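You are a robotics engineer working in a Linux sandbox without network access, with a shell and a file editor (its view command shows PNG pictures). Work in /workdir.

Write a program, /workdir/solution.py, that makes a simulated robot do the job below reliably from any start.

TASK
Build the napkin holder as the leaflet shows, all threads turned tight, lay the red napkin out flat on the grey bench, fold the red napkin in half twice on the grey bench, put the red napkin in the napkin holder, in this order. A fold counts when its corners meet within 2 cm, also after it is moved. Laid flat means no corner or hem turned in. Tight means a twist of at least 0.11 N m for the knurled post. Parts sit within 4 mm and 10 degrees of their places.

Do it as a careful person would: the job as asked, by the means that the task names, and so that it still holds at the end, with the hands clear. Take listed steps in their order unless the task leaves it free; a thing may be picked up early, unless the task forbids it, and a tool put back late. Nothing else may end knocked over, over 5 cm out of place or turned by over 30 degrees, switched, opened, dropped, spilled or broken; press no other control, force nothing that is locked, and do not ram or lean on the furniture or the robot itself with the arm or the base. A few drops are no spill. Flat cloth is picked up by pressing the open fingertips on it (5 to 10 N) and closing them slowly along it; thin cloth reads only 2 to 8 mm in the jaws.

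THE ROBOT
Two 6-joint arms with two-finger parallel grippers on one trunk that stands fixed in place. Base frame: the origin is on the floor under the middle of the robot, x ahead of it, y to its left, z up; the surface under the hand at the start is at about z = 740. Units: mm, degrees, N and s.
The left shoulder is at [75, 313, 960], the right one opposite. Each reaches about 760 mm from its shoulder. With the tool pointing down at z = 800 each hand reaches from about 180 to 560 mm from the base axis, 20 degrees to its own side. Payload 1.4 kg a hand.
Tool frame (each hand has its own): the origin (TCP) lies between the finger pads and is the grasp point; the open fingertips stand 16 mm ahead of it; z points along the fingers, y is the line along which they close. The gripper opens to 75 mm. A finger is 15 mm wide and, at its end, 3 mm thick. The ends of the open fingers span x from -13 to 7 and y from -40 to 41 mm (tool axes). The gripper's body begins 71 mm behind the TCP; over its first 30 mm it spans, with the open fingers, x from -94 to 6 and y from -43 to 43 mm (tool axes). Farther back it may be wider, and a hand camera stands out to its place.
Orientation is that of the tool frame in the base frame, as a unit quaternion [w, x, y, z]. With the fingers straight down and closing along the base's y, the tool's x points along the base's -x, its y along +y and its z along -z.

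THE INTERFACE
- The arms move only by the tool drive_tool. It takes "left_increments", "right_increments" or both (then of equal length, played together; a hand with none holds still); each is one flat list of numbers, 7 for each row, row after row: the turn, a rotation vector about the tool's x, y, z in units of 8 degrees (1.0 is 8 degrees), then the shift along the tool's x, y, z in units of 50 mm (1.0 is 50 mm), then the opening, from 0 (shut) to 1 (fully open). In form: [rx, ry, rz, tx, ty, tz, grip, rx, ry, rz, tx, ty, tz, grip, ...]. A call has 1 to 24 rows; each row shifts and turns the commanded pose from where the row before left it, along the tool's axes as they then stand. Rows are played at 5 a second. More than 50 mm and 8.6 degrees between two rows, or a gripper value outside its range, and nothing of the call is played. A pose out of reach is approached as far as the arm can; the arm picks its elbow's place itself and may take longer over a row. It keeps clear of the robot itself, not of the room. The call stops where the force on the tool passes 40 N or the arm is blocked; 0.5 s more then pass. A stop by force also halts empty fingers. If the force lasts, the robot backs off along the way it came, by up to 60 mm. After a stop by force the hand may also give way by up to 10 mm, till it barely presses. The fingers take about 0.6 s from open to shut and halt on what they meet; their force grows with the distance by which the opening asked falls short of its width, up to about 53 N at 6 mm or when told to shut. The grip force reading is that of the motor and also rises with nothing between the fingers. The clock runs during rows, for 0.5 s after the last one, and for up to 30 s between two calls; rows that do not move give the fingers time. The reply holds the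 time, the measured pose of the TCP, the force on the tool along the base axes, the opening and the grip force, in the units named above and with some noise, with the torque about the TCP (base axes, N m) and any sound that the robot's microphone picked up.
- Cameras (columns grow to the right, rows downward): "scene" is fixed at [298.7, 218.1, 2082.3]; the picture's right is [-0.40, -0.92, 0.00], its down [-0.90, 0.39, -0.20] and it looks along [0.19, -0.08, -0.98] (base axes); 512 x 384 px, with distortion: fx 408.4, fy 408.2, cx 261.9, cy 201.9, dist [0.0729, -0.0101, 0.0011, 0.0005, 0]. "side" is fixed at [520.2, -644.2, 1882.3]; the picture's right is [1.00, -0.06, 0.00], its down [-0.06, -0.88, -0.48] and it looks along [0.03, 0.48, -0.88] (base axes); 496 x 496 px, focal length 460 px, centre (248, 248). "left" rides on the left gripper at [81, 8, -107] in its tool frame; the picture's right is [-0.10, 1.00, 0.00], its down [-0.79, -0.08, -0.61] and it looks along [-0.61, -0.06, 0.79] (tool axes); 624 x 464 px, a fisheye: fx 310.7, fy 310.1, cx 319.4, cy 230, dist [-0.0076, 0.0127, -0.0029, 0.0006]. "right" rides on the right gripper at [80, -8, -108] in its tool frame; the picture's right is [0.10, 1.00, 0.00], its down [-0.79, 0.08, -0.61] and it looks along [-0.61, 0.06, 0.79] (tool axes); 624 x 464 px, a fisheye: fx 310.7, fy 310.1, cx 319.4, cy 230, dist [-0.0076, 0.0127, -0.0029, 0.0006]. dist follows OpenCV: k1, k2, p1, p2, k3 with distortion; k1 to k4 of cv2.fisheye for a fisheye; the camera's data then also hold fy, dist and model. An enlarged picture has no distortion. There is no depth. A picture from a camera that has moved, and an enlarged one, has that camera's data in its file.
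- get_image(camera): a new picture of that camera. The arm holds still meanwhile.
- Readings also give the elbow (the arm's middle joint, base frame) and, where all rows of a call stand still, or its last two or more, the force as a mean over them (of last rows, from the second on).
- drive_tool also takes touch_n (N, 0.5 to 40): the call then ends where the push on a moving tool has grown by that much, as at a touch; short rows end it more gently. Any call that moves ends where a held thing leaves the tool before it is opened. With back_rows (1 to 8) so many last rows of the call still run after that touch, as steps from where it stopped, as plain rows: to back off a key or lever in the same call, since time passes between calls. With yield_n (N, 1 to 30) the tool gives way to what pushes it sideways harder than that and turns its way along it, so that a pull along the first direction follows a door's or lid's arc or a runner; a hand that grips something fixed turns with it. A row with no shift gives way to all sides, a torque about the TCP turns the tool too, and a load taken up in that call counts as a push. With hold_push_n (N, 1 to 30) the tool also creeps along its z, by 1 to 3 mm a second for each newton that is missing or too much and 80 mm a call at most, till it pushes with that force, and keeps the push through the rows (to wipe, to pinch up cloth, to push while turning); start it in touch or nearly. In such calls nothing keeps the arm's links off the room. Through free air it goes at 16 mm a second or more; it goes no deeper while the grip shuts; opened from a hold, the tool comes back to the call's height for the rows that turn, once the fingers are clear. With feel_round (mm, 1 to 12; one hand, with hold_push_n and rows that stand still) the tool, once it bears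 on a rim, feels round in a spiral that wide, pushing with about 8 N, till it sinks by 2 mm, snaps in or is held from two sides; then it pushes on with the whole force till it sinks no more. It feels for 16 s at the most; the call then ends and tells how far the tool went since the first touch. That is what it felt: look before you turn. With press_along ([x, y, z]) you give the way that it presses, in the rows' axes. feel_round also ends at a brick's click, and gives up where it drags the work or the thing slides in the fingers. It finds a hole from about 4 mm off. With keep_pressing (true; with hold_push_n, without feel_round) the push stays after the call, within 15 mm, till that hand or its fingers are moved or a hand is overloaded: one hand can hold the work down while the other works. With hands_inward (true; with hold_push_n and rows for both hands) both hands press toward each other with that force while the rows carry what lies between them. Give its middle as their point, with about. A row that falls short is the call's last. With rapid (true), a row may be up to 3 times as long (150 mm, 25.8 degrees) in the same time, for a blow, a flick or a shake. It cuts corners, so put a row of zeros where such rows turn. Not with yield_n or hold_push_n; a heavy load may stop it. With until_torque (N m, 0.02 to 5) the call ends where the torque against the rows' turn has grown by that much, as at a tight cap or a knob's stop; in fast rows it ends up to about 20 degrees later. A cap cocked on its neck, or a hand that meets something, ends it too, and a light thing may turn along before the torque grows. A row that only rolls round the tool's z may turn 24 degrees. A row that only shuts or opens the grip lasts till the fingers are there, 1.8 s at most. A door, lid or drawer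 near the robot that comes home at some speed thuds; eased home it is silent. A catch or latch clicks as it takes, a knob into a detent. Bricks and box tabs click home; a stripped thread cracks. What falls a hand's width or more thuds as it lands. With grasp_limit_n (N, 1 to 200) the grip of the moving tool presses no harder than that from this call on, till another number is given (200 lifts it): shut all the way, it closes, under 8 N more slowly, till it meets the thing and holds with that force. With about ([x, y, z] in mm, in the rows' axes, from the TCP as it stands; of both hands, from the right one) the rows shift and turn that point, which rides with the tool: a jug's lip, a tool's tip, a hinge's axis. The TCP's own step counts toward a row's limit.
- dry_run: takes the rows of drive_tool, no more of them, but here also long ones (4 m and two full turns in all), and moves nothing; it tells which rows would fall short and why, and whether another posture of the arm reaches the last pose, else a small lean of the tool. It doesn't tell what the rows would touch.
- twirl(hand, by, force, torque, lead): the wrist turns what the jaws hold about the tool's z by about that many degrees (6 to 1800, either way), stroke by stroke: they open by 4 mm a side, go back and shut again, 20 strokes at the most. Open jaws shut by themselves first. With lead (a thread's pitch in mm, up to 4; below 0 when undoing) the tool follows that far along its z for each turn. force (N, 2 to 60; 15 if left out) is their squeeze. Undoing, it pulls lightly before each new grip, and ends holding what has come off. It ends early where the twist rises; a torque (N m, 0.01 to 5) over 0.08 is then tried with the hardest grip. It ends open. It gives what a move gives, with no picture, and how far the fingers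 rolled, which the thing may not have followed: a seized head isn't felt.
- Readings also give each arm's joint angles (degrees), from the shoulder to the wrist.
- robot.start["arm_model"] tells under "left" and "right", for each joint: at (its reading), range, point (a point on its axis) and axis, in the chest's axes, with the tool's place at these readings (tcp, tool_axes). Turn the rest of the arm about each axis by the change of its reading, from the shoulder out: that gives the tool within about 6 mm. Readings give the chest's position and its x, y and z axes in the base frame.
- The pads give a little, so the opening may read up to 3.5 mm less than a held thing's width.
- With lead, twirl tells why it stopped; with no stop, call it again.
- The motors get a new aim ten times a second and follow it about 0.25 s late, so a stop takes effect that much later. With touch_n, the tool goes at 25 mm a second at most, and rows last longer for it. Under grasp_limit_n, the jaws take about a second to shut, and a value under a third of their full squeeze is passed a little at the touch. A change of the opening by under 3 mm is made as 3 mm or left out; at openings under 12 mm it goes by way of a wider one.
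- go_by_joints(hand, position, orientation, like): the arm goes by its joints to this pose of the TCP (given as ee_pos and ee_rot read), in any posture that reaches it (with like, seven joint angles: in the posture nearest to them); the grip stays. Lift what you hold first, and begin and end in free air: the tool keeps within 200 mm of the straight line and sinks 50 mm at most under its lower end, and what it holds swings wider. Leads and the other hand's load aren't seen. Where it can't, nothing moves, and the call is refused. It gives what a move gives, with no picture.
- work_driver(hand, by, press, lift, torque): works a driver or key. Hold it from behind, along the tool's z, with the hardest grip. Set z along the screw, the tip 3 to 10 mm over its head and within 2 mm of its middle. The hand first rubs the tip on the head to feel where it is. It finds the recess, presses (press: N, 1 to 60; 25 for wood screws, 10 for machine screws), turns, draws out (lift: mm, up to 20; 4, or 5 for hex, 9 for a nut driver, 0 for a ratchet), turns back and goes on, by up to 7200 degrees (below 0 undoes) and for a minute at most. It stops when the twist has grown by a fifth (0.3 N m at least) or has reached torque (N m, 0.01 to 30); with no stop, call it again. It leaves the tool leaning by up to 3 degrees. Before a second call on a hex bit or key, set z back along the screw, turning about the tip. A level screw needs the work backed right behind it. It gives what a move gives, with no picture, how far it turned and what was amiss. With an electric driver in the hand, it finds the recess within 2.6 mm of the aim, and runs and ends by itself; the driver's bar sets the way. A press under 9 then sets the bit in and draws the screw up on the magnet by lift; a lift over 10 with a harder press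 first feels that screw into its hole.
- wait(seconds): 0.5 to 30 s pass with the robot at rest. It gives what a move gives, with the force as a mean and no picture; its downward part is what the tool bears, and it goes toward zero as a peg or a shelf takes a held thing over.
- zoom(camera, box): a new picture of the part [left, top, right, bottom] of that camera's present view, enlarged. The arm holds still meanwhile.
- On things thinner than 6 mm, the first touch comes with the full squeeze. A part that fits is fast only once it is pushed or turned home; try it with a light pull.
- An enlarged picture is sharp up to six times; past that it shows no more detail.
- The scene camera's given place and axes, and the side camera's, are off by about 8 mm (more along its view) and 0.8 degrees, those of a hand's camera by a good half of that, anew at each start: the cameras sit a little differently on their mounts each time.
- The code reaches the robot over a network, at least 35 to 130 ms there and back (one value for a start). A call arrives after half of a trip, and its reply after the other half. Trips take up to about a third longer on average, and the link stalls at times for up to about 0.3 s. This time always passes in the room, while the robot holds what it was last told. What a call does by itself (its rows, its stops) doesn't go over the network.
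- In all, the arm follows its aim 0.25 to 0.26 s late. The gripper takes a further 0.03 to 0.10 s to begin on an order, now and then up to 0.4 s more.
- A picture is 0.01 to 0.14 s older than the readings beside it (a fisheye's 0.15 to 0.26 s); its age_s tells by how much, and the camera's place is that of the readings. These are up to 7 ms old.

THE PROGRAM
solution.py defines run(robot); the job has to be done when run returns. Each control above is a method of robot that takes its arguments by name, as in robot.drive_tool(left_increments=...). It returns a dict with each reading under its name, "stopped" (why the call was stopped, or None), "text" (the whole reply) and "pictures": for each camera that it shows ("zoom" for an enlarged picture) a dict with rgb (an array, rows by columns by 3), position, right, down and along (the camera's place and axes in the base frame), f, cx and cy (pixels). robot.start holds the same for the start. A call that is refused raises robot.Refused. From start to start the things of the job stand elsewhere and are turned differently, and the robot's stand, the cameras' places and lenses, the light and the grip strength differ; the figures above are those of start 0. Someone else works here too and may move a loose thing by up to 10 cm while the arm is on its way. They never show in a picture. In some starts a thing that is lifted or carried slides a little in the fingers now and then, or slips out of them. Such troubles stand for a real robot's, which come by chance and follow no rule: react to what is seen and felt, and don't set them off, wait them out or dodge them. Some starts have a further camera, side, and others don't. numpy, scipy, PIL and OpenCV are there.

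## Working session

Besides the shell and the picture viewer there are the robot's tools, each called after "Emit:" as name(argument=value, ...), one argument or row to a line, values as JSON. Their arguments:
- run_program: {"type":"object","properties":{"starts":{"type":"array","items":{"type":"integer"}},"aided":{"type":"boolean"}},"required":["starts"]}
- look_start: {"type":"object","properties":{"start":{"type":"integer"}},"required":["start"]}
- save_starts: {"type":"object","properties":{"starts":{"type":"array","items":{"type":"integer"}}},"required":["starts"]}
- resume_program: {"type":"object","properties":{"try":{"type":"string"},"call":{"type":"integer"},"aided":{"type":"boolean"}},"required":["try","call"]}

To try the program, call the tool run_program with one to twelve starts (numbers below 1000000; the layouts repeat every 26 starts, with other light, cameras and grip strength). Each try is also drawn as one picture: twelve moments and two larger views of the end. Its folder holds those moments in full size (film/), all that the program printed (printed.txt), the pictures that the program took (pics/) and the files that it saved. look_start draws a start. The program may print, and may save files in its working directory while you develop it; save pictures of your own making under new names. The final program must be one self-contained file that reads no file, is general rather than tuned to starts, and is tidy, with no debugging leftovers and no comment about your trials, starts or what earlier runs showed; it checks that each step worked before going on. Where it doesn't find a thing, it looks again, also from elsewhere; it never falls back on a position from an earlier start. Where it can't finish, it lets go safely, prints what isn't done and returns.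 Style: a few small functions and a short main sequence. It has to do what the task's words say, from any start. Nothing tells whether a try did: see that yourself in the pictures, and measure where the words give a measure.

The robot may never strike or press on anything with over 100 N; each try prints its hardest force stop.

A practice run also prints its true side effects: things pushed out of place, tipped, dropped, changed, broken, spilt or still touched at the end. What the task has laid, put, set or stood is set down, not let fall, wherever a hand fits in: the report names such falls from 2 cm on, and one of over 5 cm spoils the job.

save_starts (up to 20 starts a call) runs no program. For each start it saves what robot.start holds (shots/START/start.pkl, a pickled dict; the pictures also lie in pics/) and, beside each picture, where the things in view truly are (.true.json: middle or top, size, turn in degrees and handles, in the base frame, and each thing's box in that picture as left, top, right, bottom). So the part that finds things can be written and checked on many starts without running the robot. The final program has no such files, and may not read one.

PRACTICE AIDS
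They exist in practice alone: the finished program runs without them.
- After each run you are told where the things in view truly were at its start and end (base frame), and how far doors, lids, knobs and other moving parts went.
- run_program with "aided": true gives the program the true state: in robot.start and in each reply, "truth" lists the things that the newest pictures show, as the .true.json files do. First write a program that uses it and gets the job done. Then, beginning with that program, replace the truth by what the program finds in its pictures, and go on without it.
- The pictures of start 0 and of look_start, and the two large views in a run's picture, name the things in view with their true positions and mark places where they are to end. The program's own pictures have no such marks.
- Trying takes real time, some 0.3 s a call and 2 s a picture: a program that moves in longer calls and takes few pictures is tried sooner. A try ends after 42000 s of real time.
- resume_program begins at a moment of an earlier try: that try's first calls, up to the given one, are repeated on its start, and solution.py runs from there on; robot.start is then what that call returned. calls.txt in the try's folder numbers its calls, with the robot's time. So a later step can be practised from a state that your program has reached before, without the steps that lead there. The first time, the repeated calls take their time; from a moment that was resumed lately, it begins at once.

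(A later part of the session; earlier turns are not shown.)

View /workdir/a.png

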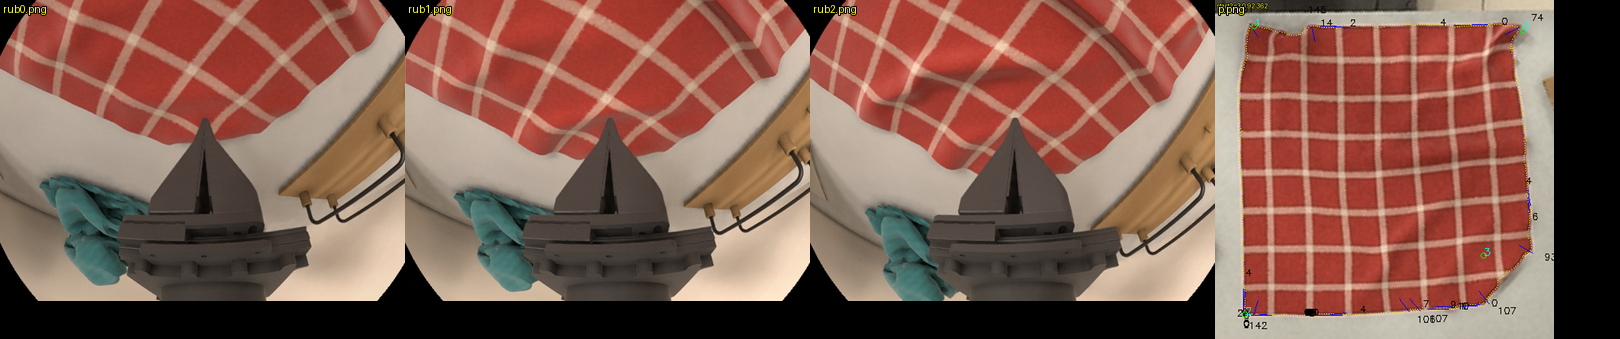

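```bash
cd /workdir; python3 -c "
import sys; sys.path.insert(0,'dev')
from util import *
room,_=loadck('020_start2',167); L=room.rig.left
for i,(n,a,r) in enumerate(calls('020_start2')[:12]):
    if 'left_ee_pos' in r: print(i,n,{k:(v if np.isscalar(v) else len(v)//7) for k,v in a.items()},at(L.true(readpose(r,'left'))),r['left_wrist_force'], r['text'][:110].replace('\n',' | ') if 'hold_push_n' in a else '')
print(calls('020_start2')[7][2]['text'][:1500])
"
```

```text
0 start {} [185.3  466.99 983.44] [-0.1, -1.1, -0.3] 
2 drive_tool {'left_increments': 15} [577.75 260.13 799.74] [-10.2, 0.7, -0.9] 
3 drive_tool {'left_increments': 2} [580.69 261.94 773.33] [-4.9, 1.1, 0.9] 
4 drive_tool {'left_increments': 1} [580.69 262.05 765.43] [1.3, 0.2, 0.9] 
5 drive_tool {'left_increments': 3, 'hold_push_n': 5} [581.5  263.9  757.94] [-4.6, -0.4, 0.9] time: 197.2 | left_ee_pos: [593.7, 248.8, 765.2] | left_ee_rot: [0.13, -0.365, 0.922, 0.028] | left_wrist_force: [-4
6 drive_tool {'left_increments': 4, 'hold_push_n': 5} [568.22 242.63 754.97] [-2.2, 2.3, 5.4] time: 198.7 | left_ee_pos: [580.4, 226.6, 762.6] | left_ee_rot: [0.15, -0.368, 0.917, 0.023] | left_wrist_force: [-2
7 drive_tool {'left_increments': 3} [556.99 245.01 784.54] [1.5, -0.1, -2.1] 
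10 drive_tool {'left_increments': 3} [569.88 243.48 802.26] [-2.9, -0.1, 0.7] 
11 drive_tool {'left_increments': 3} [565.74 247.7  793.83] [0.6, -0.7, 1.4] 
time: 199.9
left_ee_pos: [568.5, 229.2, 791.1]
left_ee_rot: [0.127, -0.366, 0.921, 0.036]
left_wrist_force: [1.5, -0.1, -2.1]
left_moment: [0.03, -0.12, 0.01]
left_grip_width: 0.0
left_grasp_force: 38.7
left_joint angles: [7.6, 60.3, 0.0, 56.0, 52.9, 100.7, 50.0]
left_elbow: [306.9, 266.9, 1091.1]
right_ee_pos: [185.8, -487.2, 978.8]
right_ee_rot: [0.02, 0.266, 0.963, -0.028]
right_wrist_force: [1.4, -1.1, 0.3]
right_moment: [-0.05, -0.02, -0.05]
right_grip_width: 59.8
right_grasp_force: 0.0
right_joint angles: [-51.3, -4.7, 0.0, 109.0, 72.0, 91.3, -20.4]
right_elbow: [59.0, -299.1, 1222.9]
left joints allow a turn about the tool's z of: [170.0, -60.0]
chest position: [0.1, -0.1, 959.9]
chest axes: [[1.0, 0.0, 0.0], [0.0, 1.0, 0.0], [0.0, 0.0, 1.0]]
```

```bash
cd /workdir; cat >> tests/common.py <<'EOF'
def touch(room, h, tool, opening, press):
    travel(room, h, moved(tool, 30 * Z), opening); h.go(moved(tool, 4 * Z), 20); h.settle(moved(tool, 4 * Z), 2.5, 1); h.nudge(-(5 + 0.8 * press / ARM_STIFFNESS) * Z, 5)
    h.follow([h.aim] * 5, hold_push_n=press)
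def rub(room, h, a, b, press=4, opening=0, across=None, step=6):
    across = np.array([-(b - a)[1], (b - a)[0]]) if across is None else across
    tool = best_pinch(h, a, across); touch(room, h, tool, opening, press); s = carry(h.pose, (0, 0, 16)); f = h.force[2]
    h.go(moved(h.aim, np.r_[b - a, 0]), step, hold_push_n=press); e = carry(h.pose, (0, 0, 16)); say('   rub', s, e - s, f, h.force, 'lean', round(np.degrees(np.arccos(-tool[2, 2]))))
    h.command = h.read @ shift(z=press / ARM_STIFFNESS); h.nudge(50 * Z, 25); resync(h)
EOF
cat > tests/flat3.py <<'EOF'
@guard
def run(robot):
    room, _ = restore(robot, '019_start2', 123); rig = room.rig
    R, L = rig.right, rig.left
    tc = corners(room)
    inward = unit(np.array([-1., -1.])); p = np.array([590., 272.]) 
    for k in range(2):
        a = p + 14 * inward
        rub(room, L, a, a + 45 * inward, 8, across=inward if k else None); t = corners(room, f'rub{k}'); keep(L.picture(), f'rub{k}')
        p = p + 15 * inward
    rub(room, R, np.array([450., -30]), np.array([450., -70]), 6); corners(room, 'single x')
    rub(room, L, np.array([420., 230]), np.array([420., 270]), 6, across=np.array([0., 1])); corners(room, 'single y')
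    report(room, 's3')
EOF
python3 build.py tests/common.py tests/flat3.py
```

```text
(no output)
```

Emit:
resume_program(
  try="019_start2",
  call=123,
  aided=true,
)

```text
start 2: the program ran to its end; ended at 245 s after 40 calls; force stops 0; side effects: none; picture: runs/021_start2/film.png
truly, at the start (base frame, mm): napkin holder middle [501.0, -301.0, 752.0], turned -152.0 degrees; name plate middle [334.0, 392.0, 769.0], turned -69.0 degrees; wire rail middle [491.0, 491.0, 778.0], turned -69.0 degrees; knurled post middle [388.0, 492.0, 757.0], turned -115.0 degrees; wire rail middle [517.0, 426.0, 778.0], turned -69.0 degrees; knurled post middle [673.0, 387.0, 751.0], turned 4.0 degrees; red napkin middle [492.0, 147.0, 760.0], its own corners [[519.0, 202.0, 741.0], [597.0, 111.0, 741.0], [521.0, 47.0, 741.0], [347.0, 227.0, 741.0]], 24% lying open; grey bench top [648.0, 80.0, 740.0], turned -90.0 degrees; napkin holder top [501.0, -301.0, 752.0], turned -152.0 degrees; rail board middle [453.0, 439.0, 755.0], turned -69.0 degrees
truly, at the end (base frame, mm): napkin holder middle [501.0, -301.0, 752.0], turned -152.0 degrees; name plate middle [334.0, 392.0, 769.0], turned -69.0 degrees; wire rail middle [491.0, 491.0, 778.0], turned -69.0 degrees; knurled post middle [388.0, 492.0, 757.0], turned -115.0 degrees; wire rail middle [517.0, 426.0, 778.0], turned -69.0 degrees; knurled post middle [673.0, 387.0, 751.0], turned 4.0 degrees; red napkin middle [462.0, 116.0, 743.0], its own corners [[291.0, 297.0, 741.0], [292.0, -65.0, 743.0], [650.0, -59.0, 741.0], [550.0, 227.0, 741.0]], 87% lying open; grey bench top [648.0, 80.0, 740.0], turned -90.0 degrees; napkin holder top [501.0, -301.0, 752.0], turned -152.0 degrees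; rail board middle [453.0, 439.0, 755.0], turned -69.0 degrees
 0.9 [[277, 296, 758], [272, -52, 749], [640, -55, 741], [562, 253, 741]]
   rub [587.5 265.  740.4] [ -6.6 -18.5  -3. ] 6.32 [ 1.5  1.4 10.4] lean 10
rub0 0.9 [[275, 300, 748], [272, -52, 749], [640, -55, 741], [551, 239, 741]]
   rub [578.2 247.3 739.8] [ -4.2 -20.9  -1.9] 6.14 [6.5 0.4 8.5] lean 10
rub1 0.88 [[274, 301, 743], [272, -52, 749], [640, -55, 741], [543, 221, 740]]
   rub [449.6 -30.4 741.6] [ 14.9 -23.5  -1. ] 6.84 [2.1 4.1 8.9] lean 0
single x 0.89 [[278, 280, 742], [282, -78, 746], [653, -66, 741], [544, 220, 741]]
   rub [420.1 227.2 739.5] [ 5.4 26.3 -0.5] 7.31 [ 4.2 -3.2  6.9] lean 0
single y 0.87 [[284, 307, 741], [285, -55, 743], [643, -49, 741], [543, 237, 741]]
s3 0.87 [[284.0, 307.0, 741.0], [285.0, -55.0, 743.0], [643.0, -49.0, 741.0], [543.0, 237.0, 741.0]]
```

```bash
cd /workdir; python3 dev/vc.py 1 1.2 021_start2 s3; cp a.png runs/021_start2/p.png; cd runs/021_start2; python3 ../../dev/mont.py ../../a.png 3 0.7 rub0.png rub1.png p.png
```

```text
(no output)
```

View /workdir/a.png

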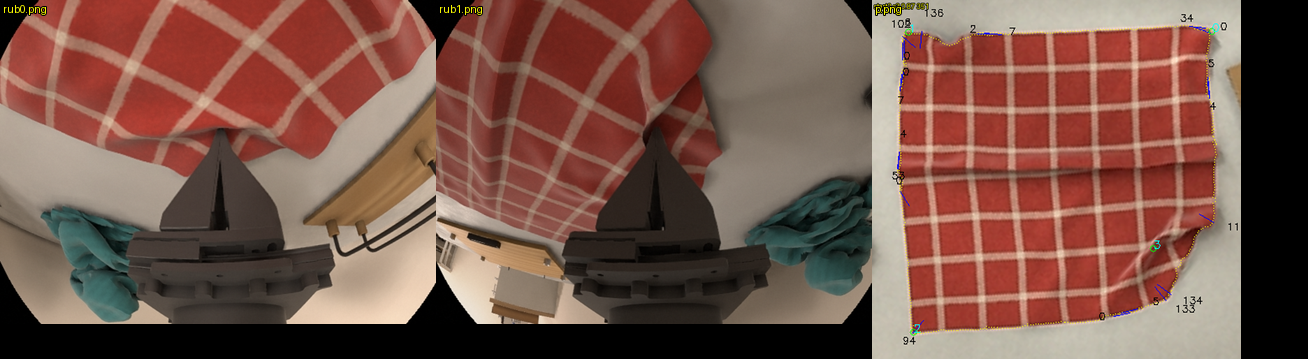

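```bash
cd /workdir
cat > tests/shake1.py <<'EOF'
def shake(room, by, n, hold=1):
    rig = room.rig; aims = {h: h.aim for h in rig.hands}
    seq = ([by] * hold + [0 * by] * hold) * n
    r = rig.drive({h: [(moved(aims[h], s * [1, h.side, 1]), 0) for s in seq] for h in rig.hands}, rapid=True)
    rig.update(rig.robot.wait(seconds=1.5)); corners(room, f'{by} {n} {hold} {r} {rig.left.width} {rig.right.width}')
@guard
def run(robot):
    room, _ = restore(robot, '018_start2', 108); rig = room.rig
    R, L = rig.right, rig.left
    front, yc = lane(room); span = 290; H = 345; x1 = front + 50
    def both(x, z, yaw=45): return {h: down((x, yc + h.side * span / 2, BENCH_Z + z), -h.side * yaw) for h in rig.hands}
    def go(*keys, step=30): say(glide(rig, {h: [k[h] for k in keys] for h in rig.hands}, step))
    go(both(370, 420)); corners(room)
    keep(L.picture(), 'l0'); keep(R.picture(), 'r0'); v = rig.picture('side'); keep(View(robot.zoom(camera='side', box=[90, 0, 270, 220])['pictures']['zoom']), 'side0')
    shake(room, 60. * X, 3); shake(room, 100. * Z, 3); shake(room, 130. * X, 2, 2); shake(room, 140. * X, 3, 1); shake(room, -70. * Y, 2, 2)
    keep(L.picture(), 'l1'); keep(R.picture(), 'r1');  keep(View(robot.zoom(camera='side', box=[90, 0, 270, 220])['pictures']['zoom']), 'side1')
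    checkpoint(room, 'shaken'); clock(room, 'end')
EOF
python3 build.py tests/common.py tests/shake1.py
```

```text
(no output)
```

Emit:
resume_program(
  try="018_start2",
  call=108,
  aided=true,
)

```text
start 2: the program ran to its end; ended at 169 s after 6 calls; force stops 0; side effects: napkin is still touched; picture: runs/022_start2/film.png
truly, at the start (base frame, mm): napkin holder middle [501.0, -301.0, 752.0], turned -152.0 degrees; name plate middle [334.0, 392.0, 769.0], turned -69.0 degrees; wire rail middle [491.0, 491.0, 778.0], turned -69.0 degrees; knurled post middle [388.0, 492.0, 757.0], turned -115.0 degrees; wire rail middle [517.0, 426.0, 778.0], turned -69.0 degrees; knurled post middle [673.0, 387.0, 751.0], turned 4.0 degrees; red napkin middle [492.0, 147.0, 760.0], its own corners [[519.0, 202.0, 741.0], [597.0, 111.0, 741.0], [521.0, 47.0, 741.0], [347.0, 227.0, 741.0]], 24% lying open; grey bench top [648.0, 80.0, 740.0], turned -90.0 degrees; napkin holder top [501.0, -301.0, 752.0], turned -152.0 degrees; rail board middle [453.0, 439.0, 755.0], turned -69.0 degrees
truly, at the end (base frame, mm): napkin holder middle [501.0, -301.0, 752.0], turned -152.0 degrees; name plate middle [334.0, 392.0, 769.0], turned -69.0 degrees; wire rail middle [491.0, 491.0, 778.0], turned -69.0 degrees; knurled post middle [388.0, 492.0, 757.0], turned -115.0 degrees; wire rail middle [517.0, 426.0, 778.0], turned -69.0 degrees; knurled post middle [673.0, 387.0, 751.0], turned 4.0 degrees; red napkin middle [393.0, 110.0, 1016.0], its own corners [[345.0, 277.0, 1149.0], [364.0, -56.0, 1144.0], [406.0, -50.0, 817.0], [376.0, 274.0, 863.0]], 11% lying open; grey bench top [648.0, 80.0, 740.0], turned -90.0 degrees; napkin holder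 top [501.0, -301.0, 752.0], turned -152.0 degrees
None
 0.13 [[338, 287, 1149], [357, -46, 1144], [415, -38, 818], [375, 284, 863]]
EXC Failed('the right hand cannot reach [ 430.  -32. 1160.]') ['run:1291', 'shake:1280', 'drive:574', 'rows:511']
```

```bash
cd /workdir; cd runs/022_start2; python3 ../../dev/mont.py ../../a.png 3 0.75 side0.png l0.png r0.png side1.png l1.png r1.png
```

```text
Traceback (most recent call last):
  File "/workdir/runs/022_start2/../../dev/mont.py", line 16, in <module>
    mont(sys.argv[4:],sys.argv[1],int(sys.argv[2]),float(sys.argv[3]))
    ~~~~^^^^^^^^^^^^^^^^^^^^^^^^^^^^^^^^^^^^^^^^^^^^^^^^^^^^^^^^^^^^^^
  File "/workdir/runs/022_start2/../../dev/mont.py", line 4, in mont
    ims=[Image.open(p).convert('RGB') if isinstance(p,str) else Image.fromarray(p) for p in paths]
         ~~~~~~~~~~^^^
FileNotFoundError: [Errno 2] No such file or directory: 'side1.png'
```

View /workdir/a.png

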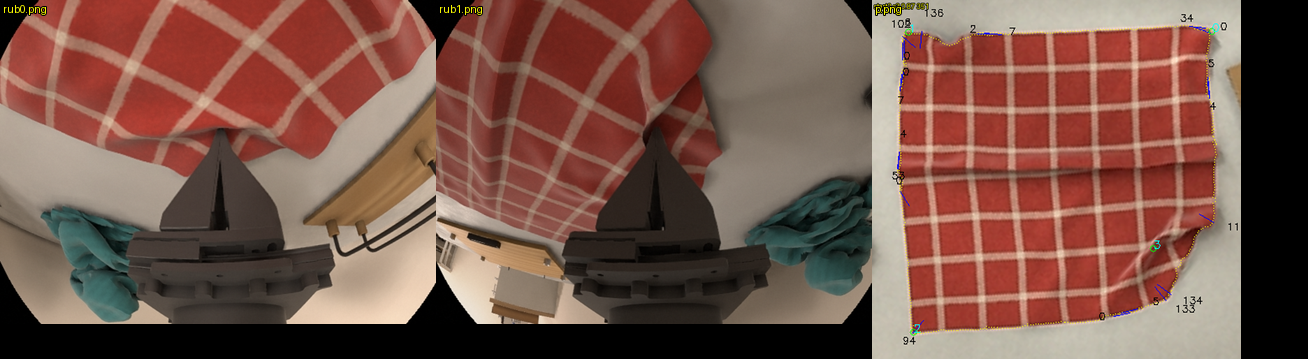

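```bash
cd /workdir; sed -i 's/-h.side \* yaw) for h in rig.hands}/-h.side * yaw, -50) for h in rig.hands}/; s/go(both(370, 420))/go(both(400, 420))/' tests/shake1.py; python3 - <<'EOF'
import sys; sys.path.insert(0,'/workdir/dev')
from util import *
room,_=loadck('018_start2',108)
for h in room.rig.hands:
    for pitch in (-35,-50,-65):
        print(h.name,pitch,[round(float(h.slack(pose((x,112+h.side*145,z),turn(Y,pitch)@turn(Z,-h.side*45)@DOWN)))) for x,z in ((400,1160),(540,1160),(400,1260),(300,1160))])
EOF
python3 build.py tests/common.py tests/shake1.py
```

```text
left -35 [14, -17, -41, 9]
left -50 [35, 13, 4, 25]
left -65 [55, 33, 24, 42]
right -35 [-31, -39, -61, -27]
right -50 [5, -14, -39, 5]
right -65 [23, 6, -6, 25]
```

```bash
cd /workdir; sed -i 's/-h.side \* yaw, -50)/-h.side * yaw, -75)/; s/go(both(400, 420))/go(both(380, 410))/' tests/shake1.py; grep -n "def both\|go(both" tests/shake1.py; python3 build.py tests/common.py tests/shake1.py; ls runs | tail -3
```

```text
11:    def both(x, z, yaw=45): return {h: down((x, yc + h.side * span / 2, BENCH_Z + z), -h.side * yaw, -75) for h in rig.hands}
13:    go(both(380, 410)); corners(room)
020_start2
021_start2
022_start2
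```

Emit:
resume_program(
  try="018_start2",
  call=108,
  aided=true,
)

```text
start 2: the program ran to its end; ended at 190 s after 24 calls; force stops 0; side effects: napkin is still touched; picture: runs/023_start2/film.png
truly, at the start (base frame, mm): napkin holder middle [501.0, -301.0, 752.0], turned -152.0 degrees; name plate middle [334.0, 392.0, 769.0], turned -69.0 degrees; wire rail middle [491.0, 491.0, 778.0], turned -69.0 degrees; knurled post middle [388.0, 492.0, 757.0], turned -115.0 degrees; wire rail middle [517.0, 426.0, 778.0], turned -69.0 degrees; knurled post middle [673.0, 387.0, 751.0], turned 4.0 degrees; red napkin middle [492.0, 147.0, 760.0], its own corners [[519.0, 202.0, 741.0], [597.0, 111.0, 741.0], [521.0, 47.0, 741.0], [347.0, 227.0, 741.0]], 24% lying open; grey bench top [648.0, 80.0, 740.0], turned -90.0 degrees; napkin holder top [501.0, -301.0, 752.0], turned -152.0 degrees; rail board middle [453.0, 439.0, 755.0], turned -69.0 degrees
truly, at the end (base frame, mm): napkin holder middle [501.0, -301.0, 752.0], turned -152.0 degrees; name plate middle [334.0, 392.0, 769.0], turned -69.0 degrees; wire rail middle [491.0, 491.0, 778.0], turned -69.0 degrees; knurled post middle [388.0, 492.0, 757.0], turned -115.0 degrees; wire rail middle [517.0, 426.0, 778.0], turned -69.0 degrees; knurled post middle [673.0, 387.0, 751.0], turned 4.0 degrees; red napkin middle [402.0, 96.0, 1007.0], its own corners [[365.0, 226.0, 1123.0], [389.0, -16.0, 1140.0], [414.0, -50.0, 827.0], [433.0, 213.0, 858.0]], 12% lying open; grey bench top [648.0, 80.0, 740.0], turned -90.0 degrees; napkin holder top [501.0, -301.0, 752.0], turned -152.0 degrees
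None
 0.13 [[367, 287, 1127], [378, -50, 1139], [447, -30, 820], [389, 290, 873]]
[60.  0.  0.] 3 1 None 2.1 1.8 0.12 [[365, 287, 1127], [377, -50, 1138], [427, -29, 817], [389, 294, 874]]
[  0.   0. 100.] 3 1 None 2.1 1.8 0.11 [[369, 286, 1126], [375, -49, 1140], [425, -36, 820], [426, 300, 868]]
[130.   0.   0.] 2 2 None 2.1 1.8 0.12 [[370, 287, 1132], [373, -43, 1138], [406, -29, 817], [425, 282, 870]]
[140.   0.   0.] 3 1 None 2.1 1.8 0.11 [[355, 290, 1127], [377, -47, 1139], [418, -39, 818], [430, 271, 863]]
[ -0. -70.  -0.] 2 2 out of reach 2.1 1.8 0.11 [[358, 236, 1123], [382, -6, 1140], [412, -37, 826], [435, 217, 859]]
```

```bash
cd /workdir; cd runs/023_start2; python3 ../../dev/mont.py ../../a.png 3 0.75 side0.png l0.png r0.png side1.png l1.png r1.png
```

```text
(no output)
```

View /workdir/a.png

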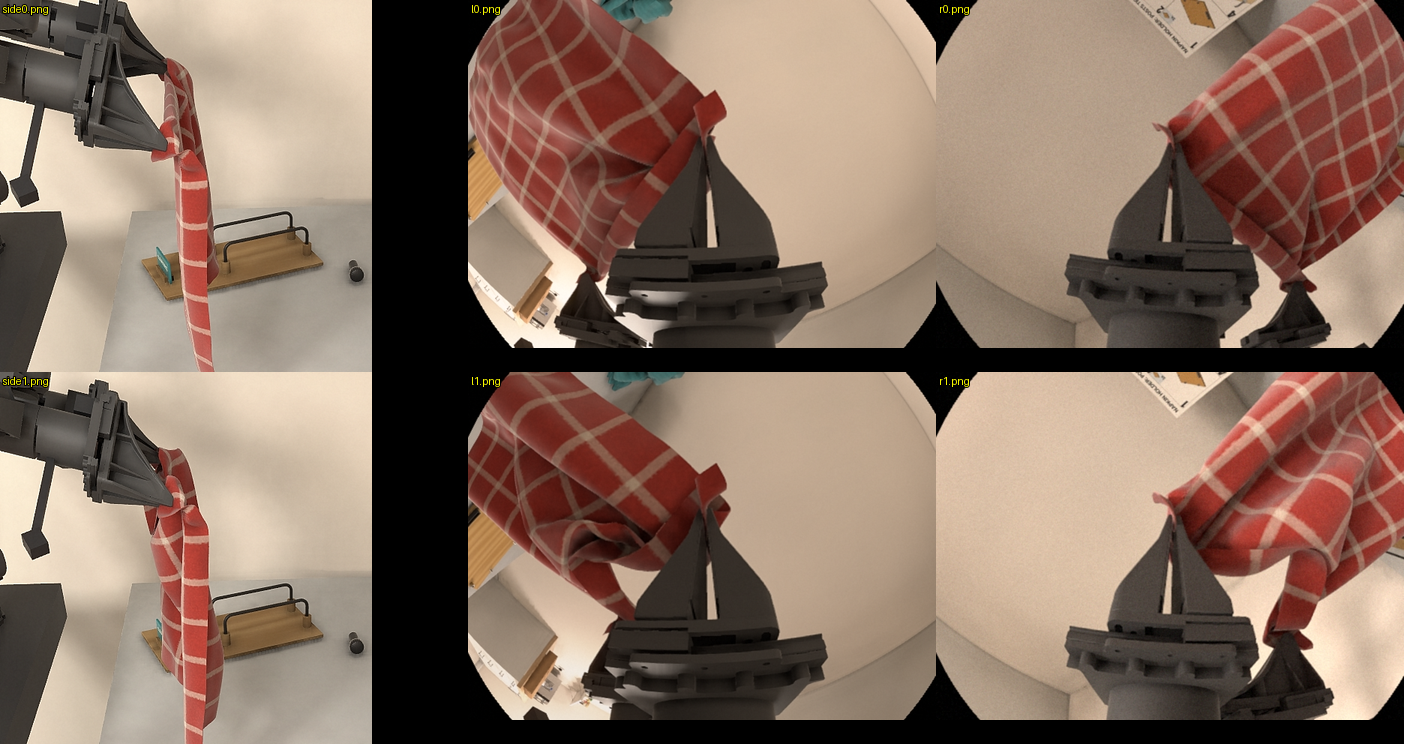

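```bash
cd /workdir
cat > tests/look3.py <<'EOF'
def sidez(room, name, pts):
    v = room.rig.picture('side'); u = np.clip(v.project(pts), 0, 495); a = u.min(0) - 10; b = u.max(0) + 10
    keep(View(room.rig.robot.zoom(camera='side', box=[int(max(a[0], 0)), int(max(a[1], 0)), int(min(b[0], 496)), int(min(b[1], 496))])['pictures']['zoom']), name)
@guard
def run(robot):
    room, _ = restore(robot, '018_start2', 108); rig = room.rig
    R, L = rig.right, rig.left
    glide(rig, {L: [down((520, 200, 1140), -90, -60)], R: [down((290, 20, 1140), 0, -50)]}); rig.update(robot.wait(seconds=1)); tc = corners(room)
    sidez(room, 'a', tc); sidez(room, 'b', tc[3] + box((-70, 70), (-70, 70), (-70, 70)))
    glide(rig, {L: [down((290, 230, 1140), 0, -50)], R: [down((520, 50, 1140), 70, -60)]}); rig.update(robot.wait(seconds=1)); tc = corners(room)
    sidez(room, 'c', tc); sidez(room, 'd', tc[3] + box((-70, 70), (-70, 70), (-70, 70)))
EOF
python3 build.py tests/common.py tests/look3.py
```

```text
(no output)
```

Emit:
resume_program(
  try="018_start2",
  call=108,
  aided=true,
)

```text
start 2: the program ran to its end; ended at 176 s after 14 calls; force stops 0; side effects: napkin is still touched; picture: runs/024_start2/film.png
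truly, at the start (base frame, mm): napkin holder middle [501.0, -301.0, 752.0], turned -152.0 degrees; name plate middle [334.0, 392.0, 769.0], turned -69.0 degrees; wire rail middle [491.0, 491.0, 778.0], turned -69.0 degrees; knurled post middle [388.0, 492.0, 757.0], turned -115.0 degrees; wire rail middle [517.0, 426.0, 778.0], turned -69.0 degrees; knurled post middle [673.0, 387.0, 751.0], turned 4.0 degrees; red napkin middle [492.0, 147.0, 760.0], its own corners [[519.0, 202.0, 741.0], [597.0, 111.0, 741.0], [521.0, 47.0, 741.0], [347.0, 227.0, 741.0]], 24% lying open; grey bench top [648.0, 80.0, 740.0], turned -90.0 degrees; napkin holder top [501.0, -301.0, 752.0], turned -152.0 degrees; rail board middle [453.0, 439.0, 755.0], turned -69.0 degrees
truly, at the end (base frame, mm): napkin holder middle [501.0, -301.0, 752.0], turned -152.0 degrees; name plate middle [334.0, 392.0, 769.0], turned -69.0 degrees; wire rail middle [491.0, 491.0, 778.0], turned -69.0 degrees; knurled post middle [388.0, 492.0, 757.0], turned -115.0 degrees; wire rail middle [517.0, 426.0, 778.0], turned -69.0 degrees; knurled post middle [673.0, 387.0, 751.0], turned 4.0 degrees; red napkin middle [436.0, 98.0, 993.0], its own corners [[452.0, 235.0, 1134.0], [353.0, 12.0, 1123.0], [393.0, -41.0, 814.0], [504.0, 220.0, 844.0]], 12% lying open; grey bench top [648.0, 80.0, 740.0], turned -90.0 degrees; napkin holder top [501.0, -301.0, 752.0], turned -152.0 degrees
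 0.13 [[513, 230, 1150], [275, 26, 1119], [290, -9, 805], [558, 216, 840]]
 0.12 [[445, 245, 1134], [346, 22, 1123], [378, -26, 813], [501, 226, 844]]
```

```bash
cd /workdir; cd runs/024_start2; python3 ../../dev/mont.py ../../a.png 4 0.8 a.png b.png c.png d.png
```

```text
(no output)
```

View /workdir/a.png

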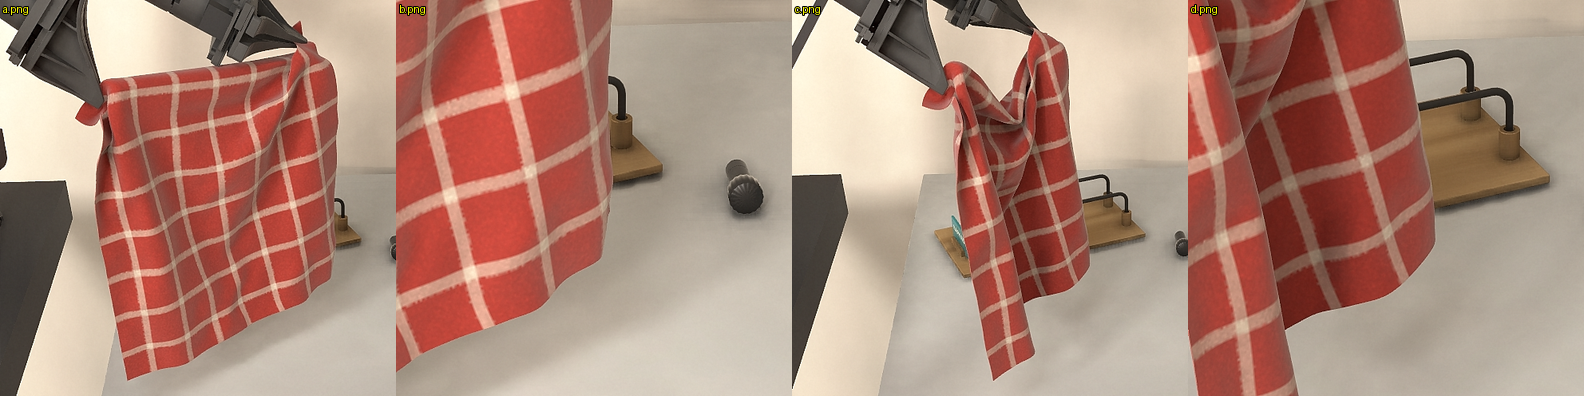

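```bash
cd /workdir; python3 - <<'EOF'
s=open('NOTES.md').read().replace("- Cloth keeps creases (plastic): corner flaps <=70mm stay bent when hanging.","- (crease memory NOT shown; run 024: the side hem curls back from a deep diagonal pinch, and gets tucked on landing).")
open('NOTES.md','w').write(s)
EOF
cat >> tests/common.py <<'EOF'
def sidez(room, name, pts):
    v = room.rig.picture('side'); u = np.clip(v.project(pts), 0, 495); a = u.min(0) - 10; b = u.max(0) + 10
    keep(View(room.rig.robot.zoom(camera='side', box=[int(max(a[0], 0)), int(max(a[1], 0)), int(min(b[0], 496)), int(min(b[1], 496))])['pictures']['zoom']), name)
def snapshot(h, name):
    keep(h.rig.zoom(h.picture(), carry(h.pose, box((-25, 25), (-50, 50), (16,)))), name)
def pinches(room, tools, opening, press, watch=None, step=6.0):
    rig = room.rig
    for h, t in tools.items(): travel(room, h, moved(t, 30 * Z), opening)
    sweep(rig, {h: [moved(t, 4 * Z)] for h, t in tools.items()}, 20); rig.settle({h: moved(t, 4 * Z) for h, t in tools.items()}, 1.5, 2)
    sweep(rig, {h: [moved(h.aim, -(5 + 0.7 * press / ARM_STIFFNESS) * Z)] for h in tools}, 5)
    rig.drive({h: [(h.aim, opening)] * 4 for h in tools}, hold_push_n=press)
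    e1 = {h: untwist(inv(t) @ h.pose) for h, t in tools.items()}; f = {h: h.force[2] for h in tools}
    if watch:
        for h in tools: snapshot(h, watch + h.name[0] + 'a')
    ws = list(np.linspace(opening, 0, int(round(opening / step)) + 1)[1:]); ws = [w for w in ws if w > 11] + [0]
    rig.drive({h: [(h.aim @ shift(0.6 * (i % 2)), v) for i, v in enumerate(ws)] for h in tools}, hold_push_n=press)
    for h, t in tools.items():
        if watch: snapshot(h, watch + h.name[0] + 'c')
        say(watch, h.name, 'o', opening, 'p', press, 'f', f[h], 'w', h.width, 'q6 %.0f' % h.joints(t)[5], e1[h][:3], untwist(inv(t) @ h.pose)[:3])
        h.command = h.read @ shift(z=press / ARM_STIFFNESS)
    sweep(rig, {h: [moved(h.aim, (30 + press / ARM_STIFFNESS) * Z)] for h in tools}, 15); resync(*tools)
    return [h.width > 0.3 for h in tools]
def hem_tool(h, p, across):
    t = pinch_poses(h, p, across); t = t[t[:, 2, 2] < t[0, 2, 2] + 0.001]
    return t[np.argmax(h.slack(t))]
def yaw_of(t): return heading(-t[:3, 0])
EOF
cat > tests/flat4.py <<'EOF'
@guard
def run(robot):
    room, _ = restore(robot, '021_start2', 163); rig = room.rig
    R, L = rig.right, rig.left
    tc = corners(room)[:, :2]; front, yc = lane(room)
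    e = unit(tc[0] - tc[1]); n = np.array([e[1], -e[0]]); op = 36
    tools = {L: hem_tool(L, tc[0] - 10 * e + (op / 2 + 7) * n, n), R: hem_tool(R, tc[1] + 10 * e + (op / 2 + 7) * n, n)}
    if not all(pinches(room, tools, op, 12, 'P')): return
    yaws = {h: 90 * np.sign(yaw_of(t)) for h, t in tools.items()}; say(yaws)
    span = 330; H = 330; x1 = front + 50
    def both(x, z): return {h: down((x, yc + h.side * span / 2, BENCH_Z + z), yaws[h]) for h in rig.hands}
    def go(*keys, step=30): say(glide(rig, {h: [k[h] for k in keys] for h in rig.hands}, step))
    go(both(x1 + 60, 150)); span = stretch(rig, 370, 7); say(span); checkpoint(room, 'up')
    go(both(x1 + H, H + 50), both(x1 + H + 70, H + 30)); tc = corners(room); sidez(room, 'side', tc)
    go(both(x1 + H - 20, H - 25), both(x1 + 0.6 * H, 0.63 * H), both(x1 + 0.25 * H, 0.27 * H), both(x1 + 20, 35), both(x1, 30), both(x1, 19), step=40)
    checkpoint(room, 'down'); snapshot(L, 'l0'); snapshot(R, 'r0')
    rig.drive({h: [(h.aim, w) for w in (13, 26, 40, 55)] for h in rig.hands})
    sweep(rig, {h: [moved(h.aim, 60 * Z)] for h in rig.hands})
    report(room, 's3')
EOF
grep checkpoint runs/021_start2/log.txt; python3 build.py tests/common.py tests/flat4.py
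```

```text
[checkpoint s3: call 163]
```

Emit:
resume_program(
  try="021_start2",
  call=163,
  aided=true,
)

```text
start 2: the program ran to its end; ended at 269 s after 18 calls; force stops 0; side effects: napkin is still touched; picture: runs/025_start2/film.png
truly, at the start (base frame, mm): napkin holder middle [501.0, -301.0, 752.0], turned -152.0 degrees; name plate middle [334.0, 392.0, 769.0], turned -69.0 degrees; wire rail middle [491.0, 491.0, 778.0], turned -69.0 degrees; knurled post middle [388.0, 492.0, 757.0], turned -115.0 degrees; wire rail middle [517.0, 426.0, 778.0], turned -69.0 degrees; knurled post middle [673.0, 387.0, 751.0], turned 4.0 degrees; red napkin middle [492.0, 147.0, 760.0], its own corners [[519.0, 202.0, 741.0], [597.0, 111.0, 741.0], [521.0, 47.0, 741.0], [347.0, 227.0, 741.0]], 24% lying open; grey bench top [648.0, 80.0, 740.0], turned -90.0 degrees; napkin holder top [501.0, -301.0, 752.0], turned -152.0 degrees; rail board middle [453.0, 439.0, 755.0], turned -69.0 degrees
truly, at the end (base frame, mm): napkin holder middle [501.0, -301.0, 752.0], turned -152.0 degrees; name plate middle [334.0, 392.0, 769.0], turned -69.0 degrees; wire rail middle [491.0, 491.0, 778.0], turned -69.0 degrees; knurled post middle [388.0, 492.0, 757.0], turned -115.0 degrees; wire rail middle [517.0, 426.0, 778.0], turned -69.0 degrees; knurled post middle [673.0, 387.0, 751.0], turned 4.0 degrees; red napkin middle [451.0, 115.0, 743.0], its own corners [[265.0, 287.0, 741.0], [317.0, -67.0, 743.0], [648.0, -59.0, 741.0], [552.0, 233.0, 741.0]], 90% lying open; grey bench top [648.0, 80.0, 740.0], turned -90.0 degrees; napkin holder top [501.0, -301.0, 752.0], turned -152.0 degrees; rail board middle [453.0, 439.0, 755.0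], turned -69.0 degrees
 0.87 [[284, 307, 741], [285, -55, 743], [643, -49, 741], [543, 237, 741]]
P left o 36 p 12 f 16.8 w 0.0 q6 -77 [ 1.5 -0.2 -0.2] [ 2.9  2.1 -0.2]
P right o 36 p 12 f 13.22 w 1.8 q6 -38 [-0.3 -1.4  0.1] [-1.5 -3.5  0.4]
```

```bash
cd /workdir; cat runs/025_start2/log.txt | grep stretch; python3 dev/vc.py 1 1.2 025_start2 s3; cp a.png runs/025_start2/p.png; cd runs/025_start2; python3 ../../dev/mont.py ../../a.png 4 0.6 $(ls Pla.png Plc.png Pra.png Prc.png side.png l0.png r0.png p.png 2>/dev/null)
```

```text
Traceback (most recent call last):
  File "/workdir/dev/vc.py", line 13, in <module>
    mont(ims,'a.png',cols,1,lab)
    ~~~~^^^^^^^^^^^^^^^^^^^^^^^^
  File "/workdir/dev/mont.py", line 6, in mont
    w=max(i.width for i in ims);h=max(i.height for i in ims)
ValueError: max() iterable argument is empty
```

View /workdir/a.png

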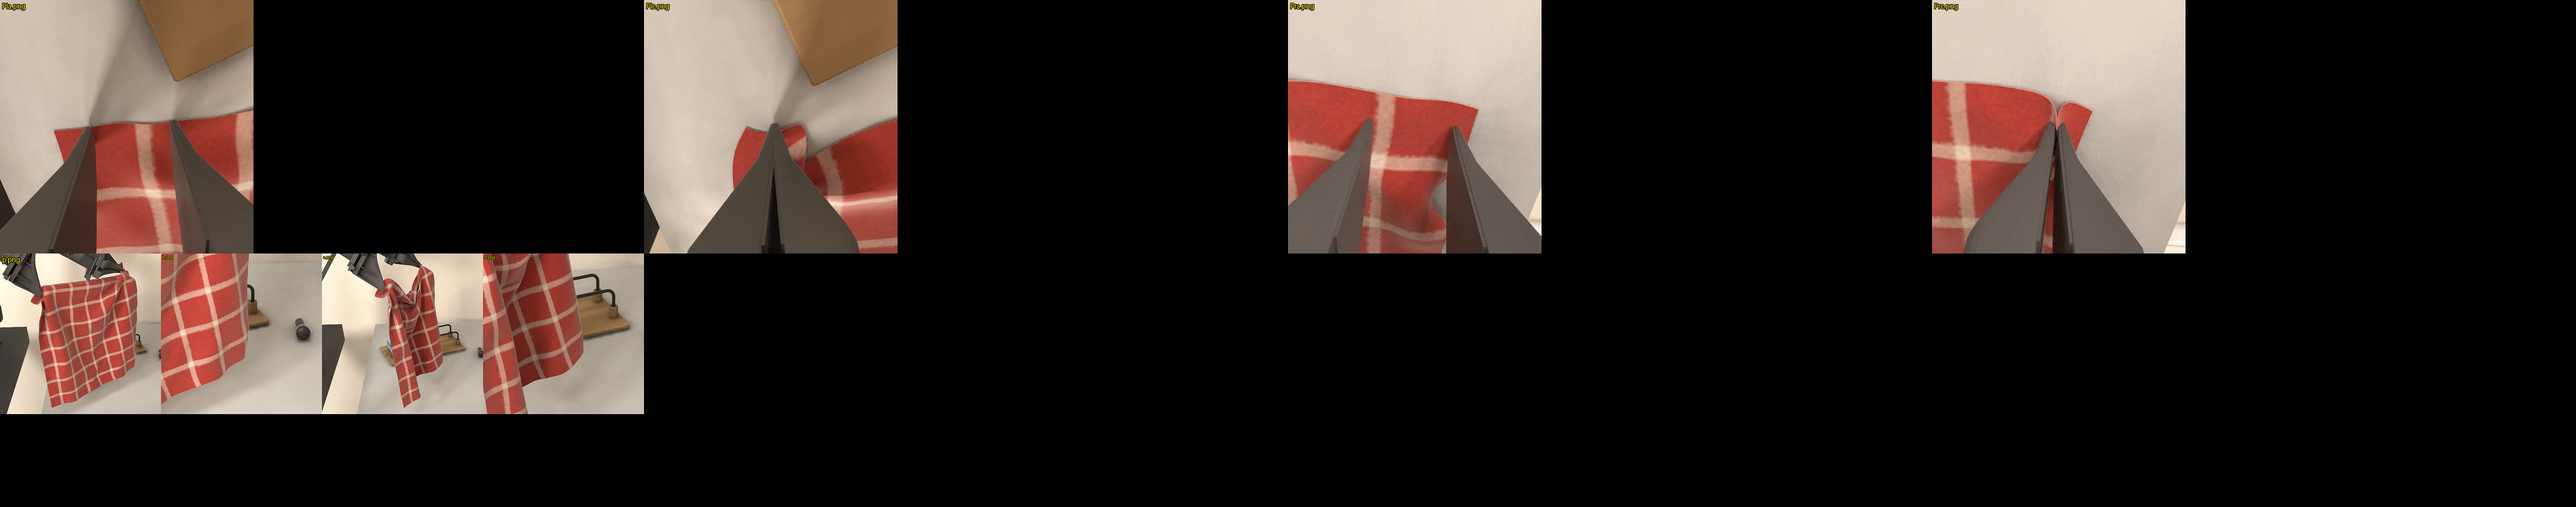

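```bash
cd /workdir
cat > dev/stiff.py <<'EOF'
from util import *
def jac(side,q):
    T=forward(side,q); J=[]
    for e in np.eye(6):
        U=forward(side,q+0.01*e); J.append(np.r_[(at(U)-at(T))/1000, Rotation.from_matrix(U[:3,:3]@T[:3,:3].T).as_rotvec()]/np.radians(0.01))
    return np.array(J)
def series(run,cmd0=None):
    cs=calls(run); cmd={h:(cmd0[h] if cmd0 else readpose(cs[0][2],h)) for h in('left','right')}
    for i,(n,a,r) in enumerate(cs[1:],1):
        if n!='drive_tool': continue
        for h,side in(('left',1),('right',-1)):
            if h+'_increments' not in a: continue
            if cmd[h] is not None:
                for row in np.reshape(a[h+'_increments'],(-1,7)): cmd[h]=cmd[h]@twist(np.r_[row[3:6]*50,row[:3]*8])
            if 'hold_push_n' in a or r['stopped'] or 'out of reach' in r['text']: cmd[h]=None
            q=inverse(side,readpose(r,h)); tau=jac(side,q)@np.r_[r[h+'_wrist_force'],r[h+'_moment']]
            yield i,h,a,r,q,(None if cmd[h] is None else inverse(side,cmd[h])-q),tau
if __name__=='__main__':
    room,_=loadck('021_start2',163)
    for i,h,a,r,q,dq,tau in series('025_start2',{h.name:h.command for h in room.rig.hands}):
        H=getattr(room.rig,h); T=H.true(readpose(r,h))
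        print(i,h[0],'hp' if 'hold_push_n' in a else '  ','z %.1f roll %.2f'%(T[2,3],np.degrees(-T[2,1])),'dq',dq,'tau',tau,r[h+'_wrist_force'])
    D=[];Tq=[]
    for run in('007_start0','007_start18','007_start21'):
        for i,h,a,r,q,dq,tau in series(run):
            if dq is not None: D.append(dq);Tq.append(tau)
    D,Tq=np.array(D),np.array(Tq); print(len(D),'K Nm/deg',(D*Tq).sum(0)/(D*D).sum(0),'corr',[round(np.corrcoef(D[:,k],Tq[:,k])[0,1],2) for k in range(6)],'rms dq',D.std(0),'rms tau',Tq.std(0))
EOF
python3 dev/stiff.py
```

```text
2 l    z 791.7 roll -0.53 dq [ 0.8   0.36  0.59 -0.63 -0.85  0.1 ] tau [ 0.1  -0.02 -0.01  0.   -0.08  0.02] [-0.1, -0.4, 0.1]
3 r    z 794.3 roll 0.35 dq [ 0.42  1.1  -0.04 -0.32  0.14  0.02] tau [-0.02  0.24  1.11  0.83  0.03  0.14] [-2.4, -2.4, 0.9]
4 l    z 765.7 roll -0.60 dq [ 0.95  0.48  0.51 -0.55 -0.76  0.58] tau [-0.06 -0.6  -0.33  0.07  0.14  0.  ] [-0.1, 0.2, 2.9]
4 r    z 769.1 roll 0.60 dq [ 0.24  1.11  0.18 -0.34 -0.01  0.02] tau [-0.25 -0.11  0.53  0.5   0.09  0.07] [-0.9, -1.8, 1.4]
5 l    z 761.7 roll -0.11 dq [ 1.26  0.31  0.3  -0.23 -0.97  1.05] tau [ 0.02 -0.12 -0.45 -0.24  0.   -0.02] [1.2, -0.3, -0.3]
5 r    z 762.2 roll 0.04 dq [ 0.37  0.82  0.32 -0.36 -0.03 -0.04] tau [ 0.22 -0.11  0.2   0.25 -0.08  0.03] [-1.0, -0.2, 0.9]
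6 l    z 761.4 roll 0.22 dq [ 1.22  0.13  0.25 -0.32 -1.22  1.07] tau [-0.26  0.6   1.58  0.83  0.16  0.12] [-3.6, 1.4, 0.3]
7 l    z 757.7 roll 0.28 dq [ 0.71  3.63  1.11 -5.   -2.11  0.44] tau [ 0.19 -3.6  -0.23  1.64  0.44  0.2 ] [-5.8, -0.4, 21.9]
7 r    z 758.4 roll 0.12 dq [ 0.21  3.22  0.74 -3.07 -0.05 -0.03] tau [-0.17 -3.59 -1.4   0.69  0.18 -0.01] [-0.4, -1.1, 11.7]
8 l hp z 758.2 roll 0.61 dq None tau [ 0.03 -3.18 -1.18  0.8   0.46  0.08] [-1.9, -0.2, 16.9]
8 r hp z 757.9 roll 0.12 dq None tau [-0.19 -3.54 -0.71  1.19  0.13  0.08] [-2.0, -2.8, 12.7]
13 l hp z 758.2 roll -0.13 dq None tau [ 0.18 -3.78 -1.44  0.59  0.54  0.06] [-2.8, -0.5, 18.5]
13 r hp z 757.6 roll 0.53 dq None tau [-0.03 -4.2  -1.52  0.86  0.24  0.03] [-1.2, -1.3, 13.7]
18 l    z 793.9 roll 0.30 dq None tau [ 0.02  0.45  0.29 -0.06 -0.09  0.03] [0.1, -0.2, -2.2]
18 r    z 778.6 roll 0.20 dq None tau [-0.48  0.77  2.01  1.29  0.22  0.12] [-2.8, -4.8, 0.5]
93 K Nm/deg [-0.04  0.1  -0.55  0.18  0.01 -0.11] corr [np.float64(-0.01), np.float64(0.08), np.float64(-0.25), np.float64(0.09), np.float64(0.02), np.float64(-0.3)] rms dq [0.22 0.4  0.45 0.38 0.26 0.32] rms tau [0.43 0.45 1.01 0.73 0.12 0.12]
```

```bash
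cd /workdir; python3 - <<'EOF'
p='src/b_robot.py'; s=open(p).read()
s=s.replace('''JAW_SPAN = 75.0
''','''JAW_SPAN = 75.0
JOINT_STIFFNESS = np.array([1.2, 1.2, 1.2, 0.3, 0.2, 0.2])  # N m per degree
''')
s=s.replace('''    def picture(self):
        return self.mounted(''','''    def pushing(self, tool, force, point=(0, 0, 0)):
        """The aim that makes the soft joints bear on something at this pose with a force at a point of the tool."""
        q = self.joints(tool) + self.offsets
        ways = [carry(forward(self.side, q + 0.01 * e) - forward(self.side, q), point) for e in np.eye(6)]
        torques = np.array(ways) @ force / np.radians(0.01) / 1000
        return moved(forward(self.side, q + torques / JOINT_STIFFNESS), self.base)

    def picture(self):
        return self.mounted(''')
open(p,'w').write(s)
EOF
cat >> tests/common.py <<'EOF'
TIP = np.array([0, 0, 16.])
def rocked(t, a): return t @ pose(TIP) @ turn(X, a) @ pose(-TIP)
def pinches(room, tools, opening, press, watch=None, rock=0.0, step=5.0, lift=True, cycles=1):
    rig = room.rig
    for h, t in tools.items(): travel(room, h, moved(t, 30 * Z), opening)
    sweep(rig, {h: [moved(t, 4 * Z)] for h, t in tools.items()}, 20); rig.settle({h: moved(t, 4 * Z) for h, t in tools.items()}, 1.5, 2)
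    base = {h: moved(h.aim, -6 * Z) for h in tools}
    def aim(h, share=1.0, a=0.0): return h.pushing(rocked(base[h], a), -share * press * Z, TIP)
    rig.drive({h: [(aim(h, s, rock * s), opening) for s in (0, 0.3, 0.6, 1, 1)] for h in tools})
    e1 = {h: untwist(inv(t) @ h.pose) for h, t in tools.items()}; f = {h: h.force for h in tools}
    if watch:
        for h in tools: snapshot(h, watch + h.name[0] + 'a')
    ws = list(np.linspace(opening, 0, int(round(opening / step)) + 1)[1:]); ws = [w for w in ws if w > 11]
    rocks = rock * np.cos(np.linspace(0, np.pi * cycles, len(ws) + 1)[1:])
    rig.drive({h: [(aim(h, 1, a) @ shift(0.6 * (i % 2)), v) for i, (v, a) in enumerate(zip(ws + [0, 0], [*rocks, 0, 0]))] for h in tools})
    for h, t in tools.items():
        if watch: snapshot(h, watch + h.name[0] + 'c')
        say(h.name, at(t)[:2].round(), 'o', opening, 'p', press, 'rock', rock, 'w', h.width); print(f[h], e1[h], untwist(inv(t) @ h.pose))
    ok = [h.width > 0.3 for h in tools]
    if not lift: rig.drive({h: [(aim(h) @ shift(0.6 * (i % 2)), v) for i, v in enumerate(np.linspace(13, opening, 4))] for h in tools})
    sweep(rig, {h: [base[h], moved(base[h], 30 * Z)] for h in tools}, 15)
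    return ok
EOF
cat > tests/pinch2.py <<'EOF'
@guard
def run(robot):
    room, _ = restore(robot, '021_start2', 163); rig = room.rig
    R, L = rig.right, rig.left
    for p, across, err, rock in (((310, 297), X, 0, 0), ((390, 292), X, 2, 3), ((340, 225), X, 0, 0), ((410, 190), X, -2, 3), ((296, 160), Y, 0, 0)):
        pinches(room, {L: rocked(hem_tool(L, np.array(p, float), across), err)}, 36, 12, rock=rock, lift=False); print(true_corners(room))
    park(room, L)
    for p, across, err, rock in (((400, -43), X, 0, 0), ((520, -40), X, -2, 3), ((296, 70), Y, 2, 3), ((370, 30), Y, 0, 0), ((380, 110), X, 0, 3)):
        pinches(room, {R: rocked(hem_tool(R, np.array(p, float), across), err)}, 36, 12, rock=rock, lift=False); print(true_corners(room))
    report(room, 's3')
EOF
python3 build.py tests/common.py tests/pinch2.py
```

```text
(no output)
```

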